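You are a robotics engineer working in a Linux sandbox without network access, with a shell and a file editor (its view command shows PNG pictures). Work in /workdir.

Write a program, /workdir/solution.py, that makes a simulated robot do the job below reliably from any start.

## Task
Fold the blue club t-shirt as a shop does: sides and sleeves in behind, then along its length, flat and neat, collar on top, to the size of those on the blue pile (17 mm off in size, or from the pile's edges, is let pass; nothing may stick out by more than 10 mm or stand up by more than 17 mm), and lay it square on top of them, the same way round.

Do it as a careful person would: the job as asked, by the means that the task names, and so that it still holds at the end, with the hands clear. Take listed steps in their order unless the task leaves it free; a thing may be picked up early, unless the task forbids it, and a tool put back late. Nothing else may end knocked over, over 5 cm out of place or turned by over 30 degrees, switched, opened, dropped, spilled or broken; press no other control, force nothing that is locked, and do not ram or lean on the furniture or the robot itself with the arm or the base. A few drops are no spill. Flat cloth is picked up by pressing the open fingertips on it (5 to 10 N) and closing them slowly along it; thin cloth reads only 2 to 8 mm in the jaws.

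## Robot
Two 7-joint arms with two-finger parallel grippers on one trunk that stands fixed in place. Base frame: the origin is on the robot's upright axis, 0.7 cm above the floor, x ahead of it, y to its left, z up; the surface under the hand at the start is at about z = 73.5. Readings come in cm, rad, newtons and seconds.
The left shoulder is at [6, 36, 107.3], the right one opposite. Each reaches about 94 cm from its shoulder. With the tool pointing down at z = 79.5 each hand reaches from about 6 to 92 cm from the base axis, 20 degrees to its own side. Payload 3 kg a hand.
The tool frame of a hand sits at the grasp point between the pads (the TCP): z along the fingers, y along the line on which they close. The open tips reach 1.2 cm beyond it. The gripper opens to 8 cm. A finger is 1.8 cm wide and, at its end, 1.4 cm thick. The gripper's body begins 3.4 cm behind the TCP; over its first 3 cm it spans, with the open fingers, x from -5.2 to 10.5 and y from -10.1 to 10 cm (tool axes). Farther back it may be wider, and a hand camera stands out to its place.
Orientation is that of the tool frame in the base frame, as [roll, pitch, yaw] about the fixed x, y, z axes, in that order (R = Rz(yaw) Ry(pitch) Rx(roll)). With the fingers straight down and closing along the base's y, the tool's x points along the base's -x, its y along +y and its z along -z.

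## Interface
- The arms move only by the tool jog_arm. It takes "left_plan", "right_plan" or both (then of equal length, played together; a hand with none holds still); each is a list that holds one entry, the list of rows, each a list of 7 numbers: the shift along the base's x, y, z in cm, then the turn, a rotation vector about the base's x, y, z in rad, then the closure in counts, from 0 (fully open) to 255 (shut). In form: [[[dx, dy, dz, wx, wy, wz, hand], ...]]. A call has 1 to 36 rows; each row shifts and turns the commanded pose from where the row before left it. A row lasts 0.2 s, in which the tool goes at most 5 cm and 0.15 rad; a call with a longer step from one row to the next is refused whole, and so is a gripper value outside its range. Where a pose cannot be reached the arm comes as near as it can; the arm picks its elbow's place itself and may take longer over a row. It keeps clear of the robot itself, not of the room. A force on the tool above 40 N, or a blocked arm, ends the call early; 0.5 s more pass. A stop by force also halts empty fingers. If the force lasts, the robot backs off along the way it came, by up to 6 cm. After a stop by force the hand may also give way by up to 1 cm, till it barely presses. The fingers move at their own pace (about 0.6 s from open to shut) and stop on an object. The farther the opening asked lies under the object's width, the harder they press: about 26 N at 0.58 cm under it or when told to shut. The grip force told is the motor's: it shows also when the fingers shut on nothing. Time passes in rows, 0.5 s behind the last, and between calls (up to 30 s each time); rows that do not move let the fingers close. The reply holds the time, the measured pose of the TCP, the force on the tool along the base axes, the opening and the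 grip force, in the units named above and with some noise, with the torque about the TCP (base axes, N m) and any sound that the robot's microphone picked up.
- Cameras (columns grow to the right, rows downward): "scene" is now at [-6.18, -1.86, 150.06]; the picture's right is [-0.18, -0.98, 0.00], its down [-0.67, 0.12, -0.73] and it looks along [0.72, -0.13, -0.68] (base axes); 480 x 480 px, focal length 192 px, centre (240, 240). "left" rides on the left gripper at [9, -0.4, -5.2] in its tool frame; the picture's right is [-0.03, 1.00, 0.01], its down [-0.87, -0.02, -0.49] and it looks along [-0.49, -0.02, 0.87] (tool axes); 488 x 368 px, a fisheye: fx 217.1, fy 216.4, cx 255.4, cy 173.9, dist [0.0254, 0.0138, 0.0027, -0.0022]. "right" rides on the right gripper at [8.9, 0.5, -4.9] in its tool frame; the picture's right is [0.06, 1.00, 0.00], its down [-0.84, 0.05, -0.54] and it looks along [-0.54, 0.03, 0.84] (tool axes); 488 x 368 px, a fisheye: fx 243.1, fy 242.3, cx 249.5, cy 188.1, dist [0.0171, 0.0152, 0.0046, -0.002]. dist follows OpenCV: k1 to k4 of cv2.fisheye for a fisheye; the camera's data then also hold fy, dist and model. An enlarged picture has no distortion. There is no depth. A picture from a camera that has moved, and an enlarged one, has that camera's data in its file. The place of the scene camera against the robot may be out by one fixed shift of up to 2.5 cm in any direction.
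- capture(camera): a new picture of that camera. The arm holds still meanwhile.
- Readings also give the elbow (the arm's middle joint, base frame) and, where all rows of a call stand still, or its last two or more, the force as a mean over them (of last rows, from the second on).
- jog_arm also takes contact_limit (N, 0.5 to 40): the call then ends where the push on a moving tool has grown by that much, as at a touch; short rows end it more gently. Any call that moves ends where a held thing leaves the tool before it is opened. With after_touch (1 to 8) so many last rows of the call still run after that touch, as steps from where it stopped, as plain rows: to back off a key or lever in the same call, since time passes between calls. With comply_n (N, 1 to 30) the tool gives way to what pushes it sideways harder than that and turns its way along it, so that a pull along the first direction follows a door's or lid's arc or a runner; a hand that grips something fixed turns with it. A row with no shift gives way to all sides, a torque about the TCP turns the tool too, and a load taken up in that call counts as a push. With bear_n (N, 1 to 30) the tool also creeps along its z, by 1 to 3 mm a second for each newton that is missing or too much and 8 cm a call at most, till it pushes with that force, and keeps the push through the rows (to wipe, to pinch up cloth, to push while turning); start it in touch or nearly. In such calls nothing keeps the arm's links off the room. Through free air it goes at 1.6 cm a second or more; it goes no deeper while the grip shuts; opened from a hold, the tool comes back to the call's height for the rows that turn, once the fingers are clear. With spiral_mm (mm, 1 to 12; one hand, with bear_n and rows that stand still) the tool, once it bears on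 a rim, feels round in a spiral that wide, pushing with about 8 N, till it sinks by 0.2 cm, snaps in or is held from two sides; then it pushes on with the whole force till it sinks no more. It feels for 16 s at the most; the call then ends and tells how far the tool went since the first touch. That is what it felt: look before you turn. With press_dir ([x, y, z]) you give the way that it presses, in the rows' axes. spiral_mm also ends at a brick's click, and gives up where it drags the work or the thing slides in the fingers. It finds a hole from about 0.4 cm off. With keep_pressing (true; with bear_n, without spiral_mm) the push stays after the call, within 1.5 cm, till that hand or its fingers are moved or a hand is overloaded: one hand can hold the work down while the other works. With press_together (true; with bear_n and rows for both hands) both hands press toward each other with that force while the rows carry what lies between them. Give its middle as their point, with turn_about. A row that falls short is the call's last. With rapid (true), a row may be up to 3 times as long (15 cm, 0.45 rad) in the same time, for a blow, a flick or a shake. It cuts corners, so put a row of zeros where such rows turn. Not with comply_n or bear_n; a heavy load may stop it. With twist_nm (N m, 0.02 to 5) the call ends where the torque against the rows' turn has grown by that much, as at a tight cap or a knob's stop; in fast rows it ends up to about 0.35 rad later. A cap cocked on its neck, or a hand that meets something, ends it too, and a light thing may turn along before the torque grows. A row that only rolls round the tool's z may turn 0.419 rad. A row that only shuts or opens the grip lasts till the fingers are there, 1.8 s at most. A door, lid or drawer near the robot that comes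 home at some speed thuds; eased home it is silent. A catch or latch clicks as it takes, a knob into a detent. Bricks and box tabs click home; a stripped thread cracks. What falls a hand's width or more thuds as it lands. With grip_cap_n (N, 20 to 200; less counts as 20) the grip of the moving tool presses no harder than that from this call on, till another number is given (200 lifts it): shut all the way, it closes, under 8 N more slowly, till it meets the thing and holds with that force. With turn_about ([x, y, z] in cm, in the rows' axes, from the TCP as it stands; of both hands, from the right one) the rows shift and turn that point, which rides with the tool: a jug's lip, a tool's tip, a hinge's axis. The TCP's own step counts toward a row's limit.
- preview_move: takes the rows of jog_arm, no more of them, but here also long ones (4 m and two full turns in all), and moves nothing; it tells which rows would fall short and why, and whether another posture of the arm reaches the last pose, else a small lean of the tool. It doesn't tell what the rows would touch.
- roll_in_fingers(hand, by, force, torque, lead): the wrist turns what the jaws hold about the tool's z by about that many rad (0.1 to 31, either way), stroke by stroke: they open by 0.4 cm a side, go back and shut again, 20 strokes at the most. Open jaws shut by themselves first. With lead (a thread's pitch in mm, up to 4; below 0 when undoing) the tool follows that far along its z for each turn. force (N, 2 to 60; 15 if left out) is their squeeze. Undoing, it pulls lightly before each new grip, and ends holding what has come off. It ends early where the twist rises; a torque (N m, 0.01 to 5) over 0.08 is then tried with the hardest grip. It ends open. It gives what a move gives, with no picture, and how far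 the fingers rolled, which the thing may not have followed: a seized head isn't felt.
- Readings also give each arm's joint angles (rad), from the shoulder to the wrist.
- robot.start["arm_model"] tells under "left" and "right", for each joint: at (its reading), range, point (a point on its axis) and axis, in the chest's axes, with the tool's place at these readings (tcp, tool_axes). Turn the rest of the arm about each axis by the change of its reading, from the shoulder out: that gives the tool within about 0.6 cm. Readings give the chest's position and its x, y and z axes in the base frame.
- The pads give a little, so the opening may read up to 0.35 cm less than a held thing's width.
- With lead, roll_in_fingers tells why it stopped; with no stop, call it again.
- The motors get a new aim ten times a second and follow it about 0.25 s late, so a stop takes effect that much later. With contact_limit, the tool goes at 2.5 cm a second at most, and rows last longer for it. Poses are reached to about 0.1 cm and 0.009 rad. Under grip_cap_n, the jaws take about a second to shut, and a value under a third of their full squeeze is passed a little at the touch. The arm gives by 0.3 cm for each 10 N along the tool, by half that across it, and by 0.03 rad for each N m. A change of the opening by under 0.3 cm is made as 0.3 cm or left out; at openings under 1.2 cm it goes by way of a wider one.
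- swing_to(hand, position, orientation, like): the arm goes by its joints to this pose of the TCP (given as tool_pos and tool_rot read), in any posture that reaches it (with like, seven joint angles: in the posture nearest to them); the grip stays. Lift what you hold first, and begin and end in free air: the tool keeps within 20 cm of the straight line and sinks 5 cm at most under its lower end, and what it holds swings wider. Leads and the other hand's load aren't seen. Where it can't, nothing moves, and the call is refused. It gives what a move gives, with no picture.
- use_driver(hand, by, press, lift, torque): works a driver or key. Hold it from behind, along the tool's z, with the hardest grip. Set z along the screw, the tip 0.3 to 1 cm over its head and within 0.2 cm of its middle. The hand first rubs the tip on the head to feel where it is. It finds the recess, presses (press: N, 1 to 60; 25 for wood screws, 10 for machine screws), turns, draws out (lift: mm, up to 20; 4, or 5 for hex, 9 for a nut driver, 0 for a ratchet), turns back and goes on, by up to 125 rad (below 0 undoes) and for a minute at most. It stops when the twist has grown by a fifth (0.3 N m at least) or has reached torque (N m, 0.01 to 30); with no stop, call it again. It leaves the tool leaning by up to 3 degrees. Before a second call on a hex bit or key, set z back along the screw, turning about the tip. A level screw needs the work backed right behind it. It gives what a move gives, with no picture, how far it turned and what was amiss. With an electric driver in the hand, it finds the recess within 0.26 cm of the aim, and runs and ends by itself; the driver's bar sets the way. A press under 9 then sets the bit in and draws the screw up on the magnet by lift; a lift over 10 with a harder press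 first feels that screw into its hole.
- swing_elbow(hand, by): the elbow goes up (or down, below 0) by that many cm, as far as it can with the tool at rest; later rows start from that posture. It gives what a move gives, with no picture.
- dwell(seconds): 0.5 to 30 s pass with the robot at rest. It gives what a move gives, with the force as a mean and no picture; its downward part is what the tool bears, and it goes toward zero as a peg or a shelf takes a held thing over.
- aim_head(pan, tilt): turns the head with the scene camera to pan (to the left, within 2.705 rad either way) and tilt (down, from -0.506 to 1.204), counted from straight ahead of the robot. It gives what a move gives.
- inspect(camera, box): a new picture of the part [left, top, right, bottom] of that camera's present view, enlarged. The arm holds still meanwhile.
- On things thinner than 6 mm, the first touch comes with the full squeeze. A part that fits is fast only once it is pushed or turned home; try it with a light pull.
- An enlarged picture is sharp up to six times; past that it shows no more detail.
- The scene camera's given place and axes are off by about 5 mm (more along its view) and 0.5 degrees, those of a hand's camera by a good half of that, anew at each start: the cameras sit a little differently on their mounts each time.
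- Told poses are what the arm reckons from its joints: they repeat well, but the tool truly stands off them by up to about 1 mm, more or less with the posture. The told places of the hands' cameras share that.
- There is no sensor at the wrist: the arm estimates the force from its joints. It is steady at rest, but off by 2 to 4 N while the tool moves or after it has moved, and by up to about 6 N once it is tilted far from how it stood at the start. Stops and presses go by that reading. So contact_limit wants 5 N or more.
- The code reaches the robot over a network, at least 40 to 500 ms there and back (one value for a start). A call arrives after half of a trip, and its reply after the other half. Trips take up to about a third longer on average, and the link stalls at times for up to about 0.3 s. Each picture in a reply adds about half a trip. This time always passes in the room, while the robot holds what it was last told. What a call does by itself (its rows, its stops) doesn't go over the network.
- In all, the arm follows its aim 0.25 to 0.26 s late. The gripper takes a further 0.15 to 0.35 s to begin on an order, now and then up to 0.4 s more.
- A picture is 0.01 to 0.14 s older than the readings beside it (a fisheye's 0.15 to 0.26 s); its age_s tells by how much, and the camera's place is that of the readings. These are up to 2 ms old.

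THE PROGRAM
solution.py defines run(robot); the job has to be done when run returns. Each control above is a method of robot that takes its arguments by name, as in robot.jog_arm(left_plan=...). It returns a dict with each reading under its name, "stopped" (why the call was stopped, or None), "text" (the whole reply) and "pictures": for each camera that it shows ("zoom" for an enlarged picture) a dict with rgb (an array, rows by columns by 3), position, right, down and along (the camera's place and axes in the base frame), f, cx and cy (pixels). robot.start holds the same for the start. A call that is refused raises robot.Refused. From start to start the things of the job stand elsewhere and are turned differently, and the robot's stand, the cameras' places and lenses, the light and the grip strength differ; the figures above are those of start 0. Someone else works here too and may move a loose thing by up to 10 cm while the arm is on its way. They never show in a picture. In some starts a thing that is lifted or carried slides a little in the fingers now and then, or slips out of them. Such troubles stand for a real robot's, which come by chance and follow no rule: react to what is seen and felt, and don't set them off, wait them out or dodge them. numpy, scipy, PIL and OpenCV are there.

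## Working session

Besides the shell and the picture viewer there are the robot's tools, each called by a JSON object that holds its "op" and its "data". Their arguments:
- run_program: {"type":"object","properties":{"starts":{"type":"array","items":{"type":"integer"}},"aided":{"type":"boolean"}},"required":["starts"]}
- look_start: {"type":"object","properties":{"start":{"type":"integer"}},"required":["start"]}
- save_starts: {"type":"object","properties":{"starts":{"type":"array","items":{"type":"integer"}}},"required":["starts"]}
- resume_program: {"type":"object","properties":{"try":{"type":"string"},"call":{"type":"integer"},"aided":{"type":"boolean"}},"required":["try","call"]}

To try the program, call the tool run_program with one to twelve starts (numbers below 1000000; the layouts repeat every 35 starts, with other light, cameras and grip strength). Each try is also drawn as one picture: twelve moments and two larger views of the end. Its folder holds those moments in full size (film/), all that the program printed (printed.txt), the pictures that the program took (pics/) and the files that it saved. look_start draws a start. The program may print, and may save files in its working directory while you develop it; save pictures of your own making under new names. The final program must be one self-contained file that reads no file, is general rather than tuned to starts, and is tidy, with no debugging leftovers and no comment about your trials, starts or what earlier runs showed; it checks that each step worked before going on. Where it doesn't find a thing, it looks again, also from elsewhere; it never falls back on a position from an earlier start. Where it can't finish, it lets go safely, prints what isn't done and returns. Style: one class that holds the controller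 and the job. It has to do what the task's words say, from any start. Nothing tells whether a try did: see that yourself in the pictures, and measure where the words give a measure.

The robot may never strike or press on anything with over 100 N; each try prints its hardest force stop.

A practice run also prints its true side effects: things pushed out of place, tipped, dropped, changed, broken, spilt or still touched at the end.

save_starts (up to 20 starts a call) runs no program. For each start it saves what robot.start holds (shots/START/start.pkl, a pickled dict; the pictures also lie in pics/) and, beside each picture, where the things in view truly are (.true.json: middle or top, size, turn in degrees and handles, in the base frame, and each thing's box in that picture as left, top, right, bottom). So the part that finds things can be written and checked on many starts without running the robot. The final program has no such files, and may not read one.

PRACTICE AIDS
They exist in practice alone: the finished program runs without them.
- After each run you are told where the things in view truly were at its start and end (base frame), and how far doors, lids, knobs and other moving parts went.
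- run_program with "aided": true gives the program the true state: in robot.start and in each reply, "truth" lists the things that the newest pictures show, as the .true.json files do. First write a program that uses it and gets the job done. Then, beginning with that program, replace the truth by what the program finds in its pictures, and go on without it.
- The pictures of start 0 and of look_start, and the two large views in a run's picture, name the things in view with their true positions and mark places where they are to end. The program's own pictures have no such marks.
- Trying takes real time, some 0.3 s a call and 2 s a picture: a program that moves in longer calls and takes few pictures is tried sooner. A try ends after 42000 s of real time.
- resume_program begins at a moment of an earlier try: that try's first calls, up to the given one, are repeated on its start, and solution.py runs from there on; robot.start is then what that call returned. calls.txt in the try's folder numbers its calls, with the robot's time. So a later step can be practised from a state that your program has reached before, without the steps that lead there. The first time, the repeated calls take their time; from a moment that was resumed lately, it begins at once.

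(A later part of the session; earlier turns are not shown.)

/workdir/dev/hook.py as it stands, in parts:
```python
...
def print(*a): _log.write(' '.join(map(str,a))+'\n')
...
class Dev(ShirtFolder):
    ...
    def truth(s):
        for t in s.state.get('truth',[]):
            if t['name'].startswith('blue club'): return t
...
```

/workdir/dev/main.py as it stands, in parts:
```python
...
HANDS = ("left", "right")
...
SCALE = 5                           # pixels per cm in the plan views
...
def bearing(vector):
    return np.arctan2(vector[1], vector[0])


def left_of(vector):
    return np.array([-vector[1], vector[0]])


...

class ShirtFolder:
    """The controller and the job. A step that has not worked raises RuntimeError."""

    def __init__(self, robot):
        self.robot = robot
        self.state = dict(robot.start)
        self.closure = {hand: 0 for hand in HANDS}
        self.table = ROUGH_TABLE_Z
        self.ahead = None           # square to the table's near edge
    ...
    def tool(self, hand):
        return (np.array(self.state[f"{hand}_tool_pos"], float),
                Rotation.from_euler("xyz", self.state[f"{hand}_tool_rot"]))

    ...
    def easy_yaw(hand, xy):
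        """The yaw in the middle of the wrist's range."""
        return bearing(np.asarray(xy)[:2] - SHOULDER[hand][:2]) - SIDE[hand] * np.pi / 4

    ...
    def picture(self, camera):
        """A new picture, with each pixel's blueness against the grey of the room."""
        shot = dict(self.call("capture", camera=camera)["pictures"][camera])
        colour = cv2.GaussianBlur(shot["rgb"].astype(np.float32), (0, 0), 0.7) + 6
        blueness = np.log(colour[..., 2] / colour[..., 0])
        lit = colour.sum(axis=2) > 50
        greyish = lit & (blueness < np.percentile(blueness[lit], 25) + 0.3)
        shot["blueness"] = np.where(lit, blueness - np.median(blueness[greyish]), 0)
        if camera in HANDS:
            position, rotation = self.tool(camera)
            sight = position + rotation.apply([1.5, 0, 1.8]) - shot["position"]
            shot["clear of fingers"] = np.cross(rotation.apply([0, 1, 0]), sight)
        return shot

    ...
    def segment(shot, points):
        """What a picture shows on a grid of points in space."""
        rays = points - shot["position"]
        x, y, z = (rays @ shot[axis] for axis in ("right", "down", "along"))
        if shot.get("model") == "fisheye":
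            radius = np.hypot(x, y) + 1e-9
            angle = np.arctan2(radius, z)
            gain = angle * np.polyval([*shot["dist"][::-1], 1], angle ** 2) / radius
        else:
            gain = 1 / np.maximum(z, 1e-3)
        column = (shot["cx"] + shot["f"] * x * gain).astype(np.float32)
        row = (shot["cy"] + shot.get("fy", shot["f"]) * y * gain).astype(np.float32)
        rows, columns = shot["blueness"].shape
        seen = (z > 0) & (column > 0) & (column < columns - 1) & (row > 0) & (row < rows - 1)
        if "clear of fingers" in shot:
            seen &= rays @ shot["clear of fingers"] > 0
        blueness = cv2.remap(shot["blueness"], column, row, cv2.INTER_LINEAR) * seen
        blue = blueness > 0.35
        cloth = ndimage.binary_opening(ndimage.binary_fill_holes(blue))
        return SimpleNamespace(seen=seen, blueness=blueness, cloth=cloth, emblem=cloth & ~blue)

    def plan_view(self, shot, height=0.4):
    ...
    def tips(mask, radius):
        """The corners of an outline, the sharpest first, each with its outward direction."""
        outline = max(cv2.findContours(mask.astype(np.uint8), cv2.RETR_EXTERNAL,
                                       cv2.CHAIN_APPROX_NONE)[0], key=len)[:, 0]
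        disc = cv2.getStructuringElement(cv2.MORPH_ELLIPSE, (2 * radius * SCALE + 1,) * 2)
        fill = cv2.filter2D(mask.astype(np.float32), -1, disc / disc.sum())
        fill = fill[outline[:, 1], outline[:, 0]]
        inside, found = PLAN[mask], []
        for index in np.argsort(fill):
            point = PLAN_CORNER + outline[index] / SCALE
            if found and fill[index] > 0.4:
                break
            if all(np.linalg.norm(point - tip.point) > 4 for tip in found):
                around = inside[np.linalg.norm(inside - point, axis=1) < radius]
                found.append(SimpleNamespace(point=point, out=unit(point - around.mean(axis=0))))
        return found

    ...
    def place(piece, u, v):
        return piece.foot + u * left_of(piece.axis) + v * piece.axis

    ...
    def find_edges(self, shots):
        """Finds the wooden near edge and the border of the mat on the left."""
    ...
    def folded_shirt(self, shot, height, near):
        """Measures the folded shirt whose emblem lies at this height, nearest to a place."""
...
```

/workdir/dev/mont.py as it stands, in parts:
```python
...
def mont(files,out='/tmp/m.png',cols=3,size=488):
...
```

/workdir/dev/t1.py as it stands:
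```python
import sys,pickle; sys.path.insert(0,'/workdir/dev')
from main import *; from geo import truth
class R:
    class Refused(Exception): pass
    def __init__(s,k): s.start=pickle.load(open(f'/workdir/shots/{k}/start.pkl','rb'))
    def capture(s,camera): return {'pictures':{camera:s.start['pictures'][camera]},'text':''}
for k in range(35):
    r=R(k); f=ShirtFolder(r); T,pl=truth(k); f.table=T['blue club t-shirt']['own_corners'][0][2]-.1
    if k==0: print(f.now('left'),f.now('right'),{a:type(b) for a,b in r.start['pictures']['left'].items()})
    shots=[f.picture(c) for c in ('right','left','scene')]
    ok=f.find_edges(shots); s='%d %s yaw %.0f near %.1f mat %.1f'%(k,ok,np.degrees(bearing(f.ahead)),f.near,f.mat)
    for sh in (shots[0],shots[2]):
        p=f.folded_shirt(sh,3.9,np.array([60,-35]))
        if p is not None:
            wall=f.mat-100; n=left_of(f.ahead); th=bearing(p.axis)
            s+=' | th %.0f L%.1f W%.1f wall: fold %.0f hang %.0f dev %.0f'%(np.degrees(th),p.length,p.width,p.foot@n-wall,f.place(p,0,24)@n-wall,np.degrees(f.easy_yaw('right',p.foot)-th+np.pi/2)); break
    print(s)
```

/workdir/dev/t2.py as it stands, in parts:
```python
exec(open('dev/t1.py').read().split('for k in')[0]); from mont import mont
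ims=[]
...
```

View /tmp/m.png

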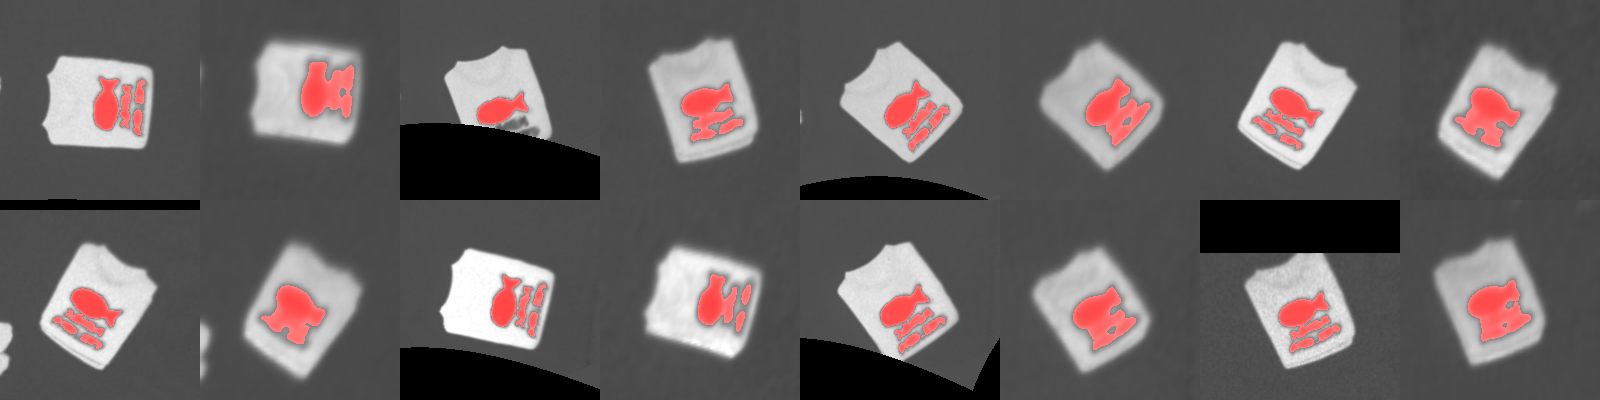

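```bash
cd /workdir && python3 - <<'EOF'
s=open('dev/main.py').read()
s=s.replace('''        blue = blueness > 0.35
        cloth = ndimage.binary_opening(ndimage.binary_fill_holes(blue))
        return SimpleNamespace(seen=seen, blueness=blueness, cloth=cloth, emblem=cloth & ~blue)
''','''        blue = cv2.morphologyEx(np.uint8(blueness > 0.36), cv2.MORPH_CLOSE, disc(0.6))
        cloth = ndimage.binary_fill_holes(blue)
        emblem = cv2.morphologyEx(np.uint8(cloth & (blueness < 0.12)), cv2.MORPH_OPEN, disc(0.4))
        return SimpleNamespace(seen=seen, blueness=blueness, cloth=cloth, emblem=emblem > 0,
                               brightness=cv2.remap(shot["brightness"], column, row, cv2.INTER_LINEAR))
''')
s=s.replace('''class ShirtFolder:''','''def disc(radius):
    return cv2.getStructuringElement(cv2.MORPH_ELLIPSE, (2 * round(radius * SCALE) + 1,) * 2)


class ShirtFolder:''')
s=s.replace('''        disc = cv2.getStructuringElement(cv2.MORPH_ELLIPSE, (2 * radius * SCALE + 1,) * 2)
        fill = cv2.filter2D(mask.astype(np.float32), -1, disc / disc.sum())
''','''        fill = cv2.filter2D(mask.astype(np.float32), -1, disc(radius) / disc(radius).sum())
''')
s=s.replace('''        if camera in HANDS:
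            position, rotation = self.tool(camera)''','''        shot["brightness"] = np.log(colour.sum(axis=2))
        if camera in HANDS:
            position, rotation = self.tool(camera)''')
open('dev/main.py','w').write(s)
EOF
cat > dev/t3.py <<'EOF'
exec(open('dev/t1.py').read().split('for k in')[0]); from mont import mont
ims=[]
for k in range(35):
    r=R(k); f=ShirtFolder(r); T,pl=truth(k); f.table=T['blue club t-shirt']['own_corners'][0][2]-.1
    shots=[f.picture(c) for c in ('right','left','scene')]; f.find_edges(shots[::-1]); s=f'{k} mat {f.mat}'
    b=np.arange(-90,-35,.2); a=np.arange(3,55,.4)
    P=(f.near+a[:,None,None])*f.ahead+b[None,:,None]*left_of(f.ahead)
    for sh in (shots[0],shots[2]):
        v=f.segment(sh,np.dstack([P,P[...,0]*0+f.table]))
        d=ndimage.gaussian_filter1d(v.brightness,2.5,axis=1,order=2); ok=ndimage.binary_erosion(v.seen,np.ones((1,21)))
        pr=np.array([np.median(d[ok[:,i],i]) if ok[:,i].sum()>40 else 0 for i in range(len(b))]); i=pr.argmax()
        s+=' | wall %.1f (%.1f) str %.1f 2nd %.1f'%(b[i],f.mat-b[i],pr[i]*1e3,pr[np.abs(b-b[i])>3].max()*1e3)
        if sh is shots[0] and k<16: ims.append((np.exp(v.brightness)/3*v.seen).clip(0,255).astype(np.uint8)[::-1,::-1,None].repeat(3,2))
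    p=f.folded_shirt(shots[0],3.9,np.array([60,-35])) or f.folded_shirt(shots[2],3.9,np.array([60,-35]))
    if p: n=left_of(f.ahead); s+=' th %.0f L%.1f W%.1f fold %.0f hang %.0f dev %.0f'%(np.degrees(bearing(p.axis)),p.length,p.width,p.foot@n-f.mat+100,f.place(p,0,24)@n-f.mat+100,np.degrees(f.easy_yaw('right',p.foot)-bearing(p.axis)+np.pi/2))
    print(s)
mont(ims,cols=4,size=275)
EOF
python3 dev/t3.py
```

```text
0 mat 38.0 | wall -62.8 (100.8) str 11.2 2nd 0.0 | wall -64.6 (102.6) str 2.8 2nd 0.0 th 85 L21.7 W17.9 fold 16 hang 40 dev 40
1 mat 46.5 | wall -56.6 (103.1) str 10.7 2nd 0.1 | wall -56.2 (102.7) str 8.6 2nd 0.0 th -24 L22.1 W17.9 fold 24 hang 18 dev 159
2 mat 15.5 | wall -90.0 (105.5) str 0.0 2nd 0.0 | wall -85.8 (101.3) str 0.0 2nd 0.0
3 mat 37.5 | wall -62.2 (99.7) str 7.9 2nd 0.0 | wall -63.6 (101.1) str 8.1 2nd 0.0 th 17 L22.8 W18.0 fold 25 hang 30 dev 118
4 mat 33.5 | wall -66.8 (100.3) str 14.3 2nd 0.0 | wall -67.4 (100.9) str 5.8 2nd 0.0 th 48 L21.6 W17.8 fold 25 hang 41 dev 86
5 mat 60.0 | wall -56.0 (116.0) str 10.6 2nd 0.2 | wall -53.2 (113.2) str 4.2 2nd 0.0
6 mat 45.5 | wall -54.8 (100.3) str 8.2 2nd 0.0 | wall -55.0 (100.5) str 8.8 2nd 0.0 th -31 L22.7 W17.8 fold 36 hang 26 dev 179
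7 mat 45.0 | wall -55.0 (100.0) str 12.3 2nd 0.0 | wall -56.6 (101.6) str 6.1 2nd 0.0 th 4 L21.5 W17.8 fold 20 hang 27 dev 116
8 mat 40.0 | wall -61.6 (101.6) str 6.5 2nd 0.0 | wall -60.6 (100.6) str 5.1 2nd 0.0 th 27 L21.6 W17.9 fold 23 hang 35 dev 102
9 mat 45.5 | wall -54.0 (99.5) str 9.0 2nd 0.0 | wall -56.0 (101.5) str 6.7 2nd 0.0 th 21 L21.4 W17.6 fold 26 hang 38 dev 117
10 mat 15.0 | wall -84.4 (99.4) str 6.0 2nd 1.6 | wall -87.8 (102.8) str 1.8 2nd 0.0 th 3 L22.3 W17.6 fold 31 hang 27 dev 125
11 mat 22.0 | wall -80.0 (102.0) str 8.9 2nd 0.0 | wall -80.0 (102.0) str 3.1 2nd 0.0 th -13 L22.3 W17.8 fold 29 hang 22 dev 134
12 mat 34.5 | wall -65.6 (100.1) str 14.2 2nd 0.1 | wall -65.8 (100.3) str 4.9 2nd 0.1 th 7 L22.7 W17.7 fold 29 hang 30 dev 132
13 mat 48.0 | wall -53.4 (101.4) str 9.0 2nd 0.1 | wall -52.8 (100.8) str 6.8 2nd 0.2 th -17 L22.3 W17.4 fold 18 hang 14 dev 147
14 mat 43.0 | wall -58.2 (101.2) str 13.3 2nd 0.0 | wall -59.0 (102.0) str 6.7 2nd 0.0 th -36 L21.9 W17.8 fold 32 hang 17 dev 189
15 mat 40.0 | wall -59.4 (99.4) str 8.5 2nd 0.0 | wall -60.4 (100.4) str 4.8 2nd 0.0 th -31 L22.3 W17.8 fold 35 hang 22 dev 178
16 mat 34.0 | wall -67.2 (101.2) str 10.1 2nd 0.0 | wall -67.2 (101.2) str 5.2 2nd 0.0 th -49 L21.9 W17.9 fold 34 hang 14 dev 195
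17 mat 61.0 | wall -53.2 (114.2) str 5.8 2nd 1.2 | wall -53.4 (114.4) str 5.9 2nd 0.0 th 8 L21.9 W17.6 fold 6 hang 4 dev 144
18 mat 40.0 | wall -59.8 (99.8) str 13.3 2nd 0.2 | wall -61.2 (101.2) str 5.4 2nd 0.0 th 77 L21.4 W17.7 fold 14 hang 38 dev 37
19 mat 36.0 | wall -65.6 (101.6) str 10.5 2nd 0.0 | wall -65.0 (101.0) str 5.4 2nd 0.2 th -59 L22.5 W18.1 fold 36 hang 16 dev 199
20 mat 43.5 | wall -58.8 (102.3) str 12.8 2nd 0.0 | wall -57.0 (100.5) str 3.0 2nd 0.0 th 36 L21.6 W18.0 fold 14 hang 29 dev 85
21 mat 23.5 | wall -78.2 (101.7) str 8.7 2nd 2.5 | wall -78.4 (101.9) str 3.2 2nd 0.1 th -27 L22.1 W17.6 fold 37 hang 23 dev 168
22 mat 45.0 | wall -48.6 (93.6) str 7.0 2nd 5.3 | wall -55.8 (100.8) str 7.8 2nd 0.9 th 13 L22.0 W18.1 fold 18 hang 19 dev 132
23 mat 39.5 | wall -60.0 (99.5) str 9.5 2nd 0.0 | wall -62.8 (102.3) str 9.7 2nd 0.0 th 9 L20.0 W17.6 fold 32 hang 38 dev 132
24 mat 45.0 | wall -55.0 (100.0) str 14.7 2nd 0.0 | wall -57.6 (102.6) str 6.4 2nd 0.0 th 47 L21.3 W17.8 fold 14 hang 33 dev 74
25 mat 61.0 | wall -55.4 (116.4) str 11.4 2nd 0.0 | wall -56.0 (117.0) str 8.7 2nd 0.0 th -50 L23.1 W17.6 fold 18 hang 0 dev 195
26 mat 39.0 | wall -63.4 (102.4) str 10.3 2nd 0.2 | wall -63.4 (102.4) str 8.3 2nd 0.0 th -7 L21.7 W17.7 fold 27 hang 30 dev 129
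27 mat 37.0 | wall -64.4 (101.4) str 14.9 2nd 0.0 | wall -63.4 (100.4) str 4.1 2nd 0.0 th 42 L21.9 W17.9 fold 25 hang 37 dev 103
28 mat 35.5 | wall -65.8 (101.3) str 8.8 2nd 0.5 | wall -64.4 (99.9) str 5.7 2nd 0.0 th 24 L21.8 W17.5 fold 25 hang 33 dev 113
29 mat 43.0 | wall -58.2 (101.2) str 10.0 2nd 0.0 | wall -58.4 (101.4) str 7.5 2nd 0.0 th -29 L22.3 W17.8 fold 35 hang 27 dev 173
30 mat 39.0 | wall -61.6 (100.6) str 13.8 2nd 0.0 | wall -61.2 (100.2) str 4.8 2nd 1.6
31 mat 61.0 | wall -55.4 (116.4) str 8.5 2nd 0.1 | wall -56.6 (117.6) str 7.3 2nd 0.0 th 71 L21.1 W18.2 fold 0 hang 24 dev 44
32 mat 46.0 | wall -54.0 (100.0) str 10.6 2nd 0.0 | wall -54.0 (100.0) str 10.2 2nd 0.2 th 22 L21.5 W17.8 fold 22 hang 29 dev 121
33 mat 30.0 | wall -70.4 (100.4) str 7.3 2nd 0.1 | wall -72.0 (102.0) str 5.2 2nd 0.1 th 19 L21.2 W17.7 fold 20 hang 24 dev 103
34 mat 24.0 | wall -62.0 (86.0) str 18.1 2nd 12.3 | wall -77.8 (101.8) str 2.3 2nd 0.9 th 17 L22.2 W17.7 fold 24 hang 25 dev 116
```

View /tmp/m.png

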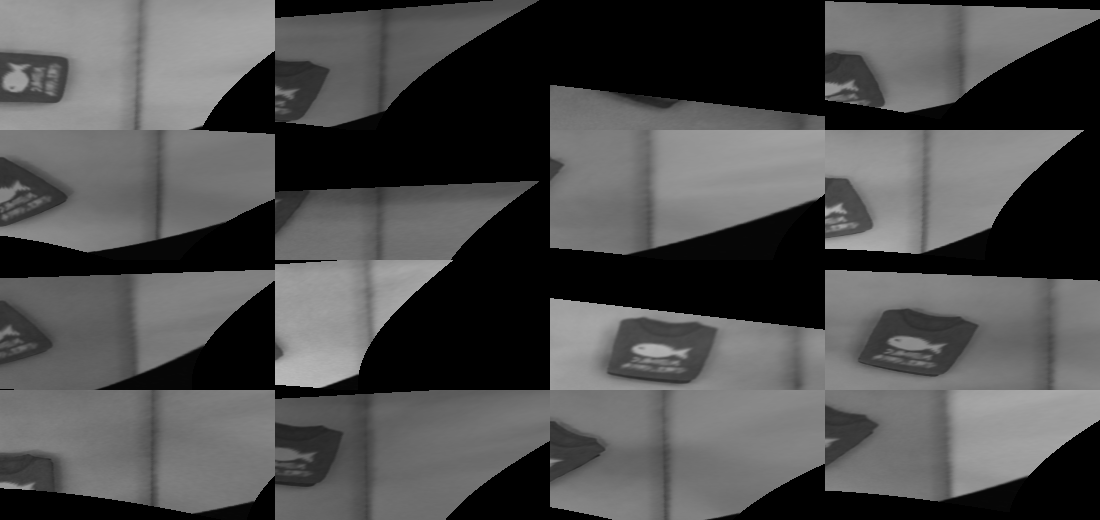

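```bash
cd /workdir && wc dev/main.py dev/hook.py && ls
```

```text
  870  4875 43890 dev/main.py
   90   369  5526 dev/hook.py
  960  5244 49416 total
dev
pics
runs
shots
solution.py
start0
```

```bash
cd /workdir && sed -n 1,420p dev/main.py
```

```text
"""Folds the club t-shirt as a shop does and lays it on the pile.

Lengths are in cm and angles in rad. A pose is [x, y, height over the table,
yaw, lean x, lean y], where the lean is the way the fingers point off the
vertical. On a piece of cloth, v runs from its near end along it, u to its left.
"""
from types import SimpleNamespace

import cv2
import numpy as np
from scipy import ndimage, stats
from scipy.spatial.transform import Rotation

HANDS = ("left", "right")
SIDE = {"left": 1, "right": -1}
OTHER = {"left": "right", "right": "left"}
SHOULDER = {hand: np.array([6.0, 36.0 * SIDE[hand], 107.3]) for hand in HANDS}
FINGERS_DOWN = Rotation.from_matrix(np.diag([-1.0, 1.0, -1.0]))
FINGER_TIP = 1.2                    # beyond the TCP
WRIST_BACK, WRIST_OFFSET, WRIST_REACH = 20.7, 8.8, 70.3
EASY_REACH = 77.0                   # how far ahead both hands still work upright
ROUGH_TABLE_Z = 73.5

SCALE = 5                           # pixels per cm in the plan views
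PLAN_CORNER = np.array([10.0, -80.0])
PLAN = PLAN_CORNER + np.dstack(np.meshgrid(np.arange(105 * SCALE), np.arange(160 * SCALE))) / SCALE

SLEEVE_TIP = np.array([0.738, 1.125])   # u, v of a spread sleeve's tip, in body widths
SIDE_FOLD_LOSS = 1.0                # width that the bend of a side fold takes up
BITE_GAIN = 2.0                     # length that the carrying pinch adds to the top half


def unit(vector):
    return np.asarray(vector, float) / (np.linalg.norm(vector) + 1e-12)


def heading(angle):
    return np.array([np.cos(angle), np.sin(angle)])


def bearing(vector):
    return np.arctan2(vector[1], vector[0])


def left_of(vector):
    return np.array([-vector[1], vector[0]])


def wrap(angle):
    return (angle + np.pi) % (2 * np.pi) - np.pi


def disc(radius):
    return cv2.getStructuringElement(cv2.MORPH_ELLIPSE, (2 * round(radius * SCALE) + 1,) * 2)


class ShirtFolder:
    """The controller and the job. A step that has not worked raises RuntimeError."""

    def __init__(self, robot):
        self.robot = robot
        self.state = dict(robot.start)
        self.closure = {hand: 0 for hand in HANDS}
        self.table = ROUGH_TABLE_Z
        self.ahead = None           # square to the table's near edge
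        self.near = None            # the near edge, along `ahead`
        self.mat = None             # where the free table ends on the left
        self.origin = None          # where the middle of the spread shirt's hem belongs
        self.pile = None
        self.shirt_at = None

    # ------------------------------------------------------------------ motion

    def call(self, name, **arguments):
        try:
            reply = getattr(self.robot, name)(**arguments)
        except self.robot.Refused as refusal:
            raise RuntimeError(f"{name} was refused: {refusal}") from refusal
        self.state.update(reply)
        return reply

    def tool(self, hand):
        return (np.array(self.state[f"{hand}_tool_pos"], float),
                Rotation.from_euler("xyz", self.state[f"{hand}_tool_rot"]))

    @staticmethod
    def easy_yaw(hand, xy):
        """The yaw in the middle of the wrist's range."""
        return bearing(np.asarray(xy)[:2] - SHOULDER[hand][:2]) - SIDE[hand] * np.pi / 4

    def pose(self, hand, xy, height, camera, lean=(0, 0)):
        """The pose with the hand's camera on the side `camera`, as far as the wrist turns."""
        middle = self.easy_yaw(hand, xy)
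        yaw = middle + np.clip(wrap(bearing(camera) + np.pi - middle), -2.7, 2.7)
        return np.array([*xy, height, yaw, *lean], float)

    def now(self, hand):
        position, rotation = self.tool(hand)
        fingers = rotation.apply([0, 0, 1])
        lean = unit(fingers[:2]) * np.arccos(np.clip(-fingers[2], -1, 1))
        camera = (Rotation.from_rotvec([lean[1], -lean[0], 0]).inv() * rotation).apply([1, 0, 0])
        model = self.state["arm_model"][hand]
        wrist = self.state[f"{hand}_joint angles"][6] - np.mean(model["range"][6])
        rough = self.easy_yaw(hand, position) + SIDE[hand] * wrist
        yaw = rough + wrap(bearing(-camera) - rough)
        return np.array([*position[:2], position[2] - self.table, yaw, *lean])

    def frame(self, hand, pose):
        """Position and rotation for a pose, leaning outward as much as the reach demands."""
        position = pose[:3] + [0, 0, self.table]
        outward = unit((position - SHOULDER[hand])[:2])
        for extra in np.arange(0, 1.3, 0.02):
            lean = pose[4:] + outward * extra
            rotation = (Rotation.from_rotvec([lean[1], -lean[0], 0])
                        * Rotation.from_rotvec([0, 0, pose[3]]) * FINGERS_DOWN)
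            fingers = rotation.apply([0, 0, 1])
            wrist = position - WRIST_BACK * fingers - SHOULDER[hand]
            across = np.linalg.norm(np.cross(wrist, fingers)) - WRIST_OFFSET
            if np.hypot(wrist @ fingers, across) < WRIST_REACH:
                break
        return position, rotation

    def move(self, *waypoints, step=4.8, **options):
        """Takes the hands through waypoints, each a dict of poses by hand."""
        hands = list(waypoints[0])
        last = {hand: self.now(hand) for hand in hands}
        frames = [[self.tool(hand) for hand in hands]]
        for goal in waypoints:
            change = {hand: goal[hand] - last[hand] for hand in hands}
            parts = self.parts(change.values(), step, 0.14)
            frames += [[self.frame(hand, last[hand] + change[hand] * (part + 1) / parts)
                        for hand in hands] for part in range(parts)]
            last = goal
        rows = {hand: [] for hand in hands}
        for before, after in zip(frames, frames[1:]):
            change = [np.r_[b[0] - a[0], (b[1] * a[1].inv()).as_rotvec()]
                      for a, b in zip(before, after)]
            parts = self.parts(change, 4.99, 0.149)
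            for hand, shift in zip(hands, change):
                rows[hand] += [[*(shift / parts), self.closure[hand]]] * parts
        holding = [hand for hand in HANDS if self.holds(hand)]
        stopped = self.play(rows, **options)
        if not all(self.holds(hand) for hand in holding):
            raise RuntimeError("the cloth slipped out of the fingers")
        if stopped and "contact_limit" not in options:
            raise RuntimeError(f"the arm was stopped: {stopped}")
        return stopped

    @staticmethod
    def parts(changes, step, turn):
        """Into how many rows these changes of pose have to be cut."""
        return int(np.ceil(max(max(np.linalg.norm(change[:3]) / step,
                                   np.linalg.norm(change[3:]) / turn, 1) for change in changes)))

    def play(self, rows, **options):
        """Sends rows to the arms, and tells why they were stopped, if they were."""
        for first in range(0, len(next(iter(rows.values()))), 36):
            plans = {f"{hand}_plan": [np.array(plan[first:first + 36], float).tolist()]
                     for hand, plan in rows.items()}
            reply = self.call("jog_arm", **plans, **options)
            if "out of reach" in reply["text"]:
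                raise RuntimeError("a pose was out of reach")
            if reply["stopped"]:
                return reply["stopped"]
        return None

    def set_opening(self, hands, opening):
        """Sets the opening for the rows that follow."""
        for hand in hands:
            self.closure[hand] = round(255 * (1 - opening / 8))

    def stand(self, hands, rows=1, **options):
        self.play({hand: [[0] * 6 + [self.closure[hand]]] * rows for hand in hands}, **options)

    def holds(self, hand):
        return self.closure[hand] == 255 and self.state[f"{hand}_gripper_width"] > 0.08

    def spot(self, ahead, left):
        """A place in the working area."""
        return self.origin + ahead * self.ahead + left * left_of(self.ahead)

    def rest_pose(self, hand):
        """Out of the other hand's way; on the right no farther out than the pile."""
        leftward = left_of(self.ahead)
        if hand == "left":
            return self.pose(hand, self.spot(6, 36), 30, leftward)
        side = max(-36, (self.pile.centre - self.origin) @ leftward + 3)
        return self.pose(hand, self.spot(6, side), 30, -leftward)

    def rest(self, hands=HANDS):
        self.move({hand: self.rest_pose(hand) for hand in hands})
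        self.level_elbows(hands)

    def level_elbows(self, hands):
        """Brings elbows that have drifted sideways back up, away from the wall."""
        for hand in hands:
            position, rotation = self.tool(hand)
            wrist = position - WRIST_BACK * rotation.apply([0, 0, 1]) - SHOULDER[hand]
            elbow = self.state[f"{hand}_elbow"] - SHOULDER[hand]
            if abs(elbow[:2] @ left_of(unit(wrist[:2]))) > 5:
                self.call("swing_elbow", hand=hand, by=25)

    def pinch(self, grips, opening, view=None, force=6):
        """Pinches up the cloth at the given poses, if it still lies as in `view`."""
        def raised(by):
            return {hand: pose + [0, 0, by, 0, 0, 0] for hand, pose in grips.items()}

        self.set_opening(grips, opening)
        if view is not None:
            self.move(raised(9))
            hand = next(iter(grips))
            close = self.plan_view(self.picture(hand))
            around = close.seen & (np.linalg.norm(PLAN - grips[hand][:2], axis=2) < 6)
            if np.mean(close.cloth[around] != view.cloth[around]) > 0.25:
                raise RuntimeError("the shirt was moved")
        self.move(raised(9), raised(2), raised(0.7), raised(0))
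        self.stand(grips, rows=2, bear_n=force)
        self.set_opening(grips, 0)
        self.stand(grips)
        if not all(self.holds(hand) for hand in grips):
            self.release(grips, opening)
            raise RuntimeError("the pinch caught no cloth")

    def release(self, hands, opening=3.3, drift=(0, 0)):
        """Opens the fingers and draws them up out of the cloth."""
        self.set_opening(hands, opening)
        self.stand(hands)
        self.move({hand: self.now(hand) + [*drift, 4, 0, 0, 0] for hand in hands},
                  {hand: self.now(hand) + [*drift, 8.5, 0, 0, 0] for hand in hands})

    def let_go(self):
        """Lowers whatever is still held onto the working area and frees the hands."""
        holding = [hand for hand in HANDS if self.holds(hand)]
        idle = [hand for hand in HANDS if hand not in holding[-1:]]
        self.release(idle)
        self.rest(idle)
        for hand in holding[-1:]:
            pose = self.now(hand)
            self.move({hand: np.r_[self.spot(20, 0), max(pose[2], 8), pose[3], 0, 0]},
                      {hand: np.r_[self.spot(20, 12 * SIDE[hand]), 5, pose[3], 0, 0]})
            self.release([hand])
            self.rest([hand])

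    # ------------------------------------------------------------------ vision

    def picture(self, camera):
        """A new picture, with each pixel's blueness against the grey of the room."""
        shot = dict(self.call("capture", camera=camera)["pictures"][camera])
        colour = cv2.GaussianBlur(shot["rgb"].astype(np.float32), (0, 0), 0.7) + 6
        blueness = np.log(colour[..., 2] / colour[..., 0])
        lit = colour.sum(axis=2) > 50
        greyish = lit & (blueness < np.percentile(blueness[lit], 25) + 0.3)
        shot["blueness"] = np.where(lit, blueness - np.median(blueness[greyish]), 0)
        shot["brightness"] = np.log(colour.sum(axis=2))
        if camera in HANDS:
            position, rotation = self.tool(camera)
            sight = position + rotation.apply([1.5, 0, 1.8]) - shot["position"]
            shot["clear of fingers"] = np.cross(rotation.apply([0, 1, 0]), sight)
        return shot

    @staticmethod
    def segment(shot, points):
        """What a picture shows on a grid of points in space."""
        rays = points - shot["position"]
        x, y, z = (rays @ shot[axis] for axis in ("right", "down", "along"))
        if shot.get("model") == "fisheye":
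            radius = np.hypot(x, y) + 1e-9
            angle = np.arctan2(radius, z)
            gain = angle * np.polyval([*shot["dist"][::-1], 1], angle ** 2) / radius
        else:
            gain = 1 / np.maximum(z, 1e-3)
        column = (shot["cx"] + shot["f"] * x * gain).astype(np.float32)
        row = (shot["cy"] + shot.get("fy", shot["f"]) * y * gain).astype(np.float32)
        rows, columns = shot["blueness"].shape
        seen = (z > 0) & (column > 0) & (column < columns - 1) & (row > 0) & (row < rows - 1)
        if "clear of fingers" in shot:
            seen &= rays @ shot["clear of fingers"] > 0
        blueness = cv2.remap(shot["blueness"], column, row, cv2.INTER_LINEAR) * seen
        blue = cv2.morphologyEx(np.uint8(blueness > 0.36), cv2.MORPH_CLOSE, disc(0.6))
        cloth = ndimage.binary_fill_holes(blue)
        emblem = cv2.morphologyEx(np.uint8(cloth & (blueness < 0.12)), cv2.MORPH_OPEN, disc(0.4))
        return SimpleNamespace(seen=seen, blueness=blueness, cloth=cloth, emblem=emblem > 0,
                               brightness=cv2.remap(shot["brightness"], column, row, cv2.INTER_LINEAR))

    def plan_view(self, shot, height=0.4):
        """The picture as a plan of what lies at this height over the free table."""
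        view = self.segment(shot, np.dstack([PLAN, np.full(PLAN.shape[:2], self.table + height)]))
        if self.mat is not None:
            view.cloth &= PLAN @ left_of(self.ahead) < self.mat
            view.emblem &= view.cloth
        return view

    def hanging_view(self):
        """What hangs under the middle 22 cm between the hands; the rows run downward."""
        left, right = self.tool("left")[0], self.tool("right")[0]
        across, depth = np.meshgrid(np.arange(-11, 11, 1 / SCALE), np.arange(0, 52, 1 / SCALE))
        points = ((left + right) / 2 + across[..., None] * unit(left - right)
                  - depth[..., None] * [0, 0, 1])
        return self.segment(self.picture("scene"), points)

    def picture_from_above(self, xy, height=37):
        """A picture by the right hand's camera from straight above a place."""
        camera = heading(bearing(xy - SHOULDER["right"][:2]) - 0.6)
        goal = {"right": self.pose("right", xy - 6.7 * camera, height, camera, 0.35 * camera)}
        if self.origin is not None:
            goal["left"] = self.rest_pose("left")
        self.move(goal)
        self.level_elbows(goal)
        return self.picture("right")

    @staticmethod
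    def patches(mask, least):
        """The connected parts of a mask with at least this area, the largest first."""
        labels, _ = ndimage.label(mask)
        areas = np.bincount(labels.ravel())[1:] / SCALE ** 2
        return [labels == index + 1 for index in np.argsort(-areas) if areas[index] >= least]

    @staticmethod
    def tips(mask, radius):
        """The corners of an outline, the sharpest first, each with its outward direction."""
        outline = max(cv2.findContours(mask.astype(np.uint8), cv2.RETR_EXTERNAL,
                                       cv2.CHAIN_APPROX_NONE)[0], key=len)[:, 0]
        fill = cv2.filter2D(mask.astype(np.float32), -1, disc(radius) / disc(radius).sum())
        fill = fill[outline[:, 1], outline[:, 0]]
        inside, found = PLAN[mask], []
        for index in np.argsort(fill):
            point = PLAN_CORNER + outline[index] / SCALE
            if found and fill[index] > 0.4:
                break
            if all(np.linalg.norm(point - tip.point) > 4 for tip in found):
                around = inside[np.linalg.norm(inside - point, axis=1) < radius]
                found.append(SimpleNamespace(point=point, out=unit(point - around.mean(axis=0))))
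        return found

    @staticmethod
    def borders(mask, centre, axis, stations):
        """How far the cloth goes to the left and to the right of stations on a line."""
        ticks = np.arange(0, 32, 0.1)
        reaches = []
        for side in (1, -1):
            points = (centre + np.asarray(stations, float)[:, None, None] * axis
                      + side * ticks[:, None] * left_of(axis))
            column, row = np.moveaxis((points - PLAN_CORNER) * SCALE, 2, 0)
            cloth = ndimage.map_coordinates(mask.astype(np.uint8), [row, column], order=0)
            reaches.append(np.cumprod(cloth, axis=1).sum(axis=1) * 0.1 - 0.05)
        return dict(zip(HANDS, reaches))

    def measure(self, mask, centre, axis):
        """Place, direction and size of a piece of cloth with two straight sides."""
        for _ in range(3):
            back, front = self.borders(mask, centre, left_of(axis), np.linspace(-6, 6, 25)).values()
            back, front = np.median(back), np.percentile(front, 90)
            stations = np.linspace(2 - back, front - 3.5, 40)
            left, right = self.borders(mask, centre, axis, stations).values()
            slope = stats.theilslopes((left - right) / 2, stations)[0]
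            offset = np.median((left - right) / 2 - slope * stations)
            centre = centre + offset * left_of(axis)
            axis = unit(axis + slope * left_of(axis))
            centre = centre + (front - back) / 2 * axis
        length = back + front
        return SimpleNamespace(mask=mask, centre=centre, axis=axis, foot=centre - length / 2 * axis,
                               length=length, width=np.median(left + right))

    @staticmethod
    def place(piece, u, v):
        return piece.foot + u * left_of(piece.axis) + v * piece.axis

    def ends(self, piece, stations):
        """v of the near and of the far outline of a piece at these u."""
        back, front = self.borders(piece.mask, piece.centre, left_of(piece.axis), stations).values()
        return piece.length / 2 - back, piece.length / 2 + front

    @staticmethod
    def extreme(piece, u, v, inset=0.0):
        """The piece's outermost point in the direction (u, v), moved inward by `inset`."""
        way = unit(u * left_of(piece.axis) + v * piece.axis)
        points = PLAN[piece.mask]
        return points[points @ way > (points @ way).max() - 0.2].mean(axis=0) - inset * way

    # ---------------------------------------------------------------- the room

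    def survey(self):
        """Finds the table's height and edges, the pile and the shirt, and a place to work."""
        self.call("aim_head", pan=0.0, tilt=0.8)
        for x in (29, 38, 24):
            self.move({hand: self.pose(hand, [x, 19 * SIDE[hand]], 36, [-1, 0]) for hand in HANDS})
            shots = [self.picture(camera) for camera in ("right", "left", "scene")]
            if self.find_edges(shots):
                break
        else:
            raise RuntimeError("the table's edges were not found")
        self.touch_table(shots)
        self.find_edges(shots)
        self.find_pile(shots)
        leftward = left_of(self.ahead)
        hem = max(self.near + 1.5, 35)
        side = -(hem + 20) * self.ahead[1]
        side = min(max(side, self.pile.centre @ leftward + 39), self.mat - 29)
        self.origin = hem * self.ahead + side * leftward
        self.shirt_at = self.spot(20, 0)

    def find_edges(self, shots):
        """Finds the wooden near edge and the border of the mat on the left."""
        blueness = np.full(PLAN.shape[:2], np.nan)
        for shot in shots:
            view = self.plan_view(shot, 0)
            own_side = np.abs(PLAN[..., 1] - shot["position"][1]) < shot["position"][2] - self.table
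            blueness = np.where(np.isnan(blueness) & view.seen & own_side, view.blueness, blueness)
        wood = PLAN[(blueness < -0.2) & (np.abs(PLAN[..., 1]) < 45)]
        best = 0
        for angle in np.radians(np.arange(-25, 25, 0.25)):
            offsets = wood @ heading(angle)
            counts = np.convolve(np.histogram(offsets, 300, (15, 75))[0], np.ones(4), "same")
            if counts.max() > best:
                best, self.ahead = counts.max(), heading(angle)
                band = np.abs(offsets - 15 - 0.2 * counts.argmax()) < 2
                self.near = np.percentile(offsets[band], 90)
        if best < 25 * SCALE:
            return False
        along, across = PLAN @ self.ahead - self.near, PLAN @ left_of(self.ahead)
```

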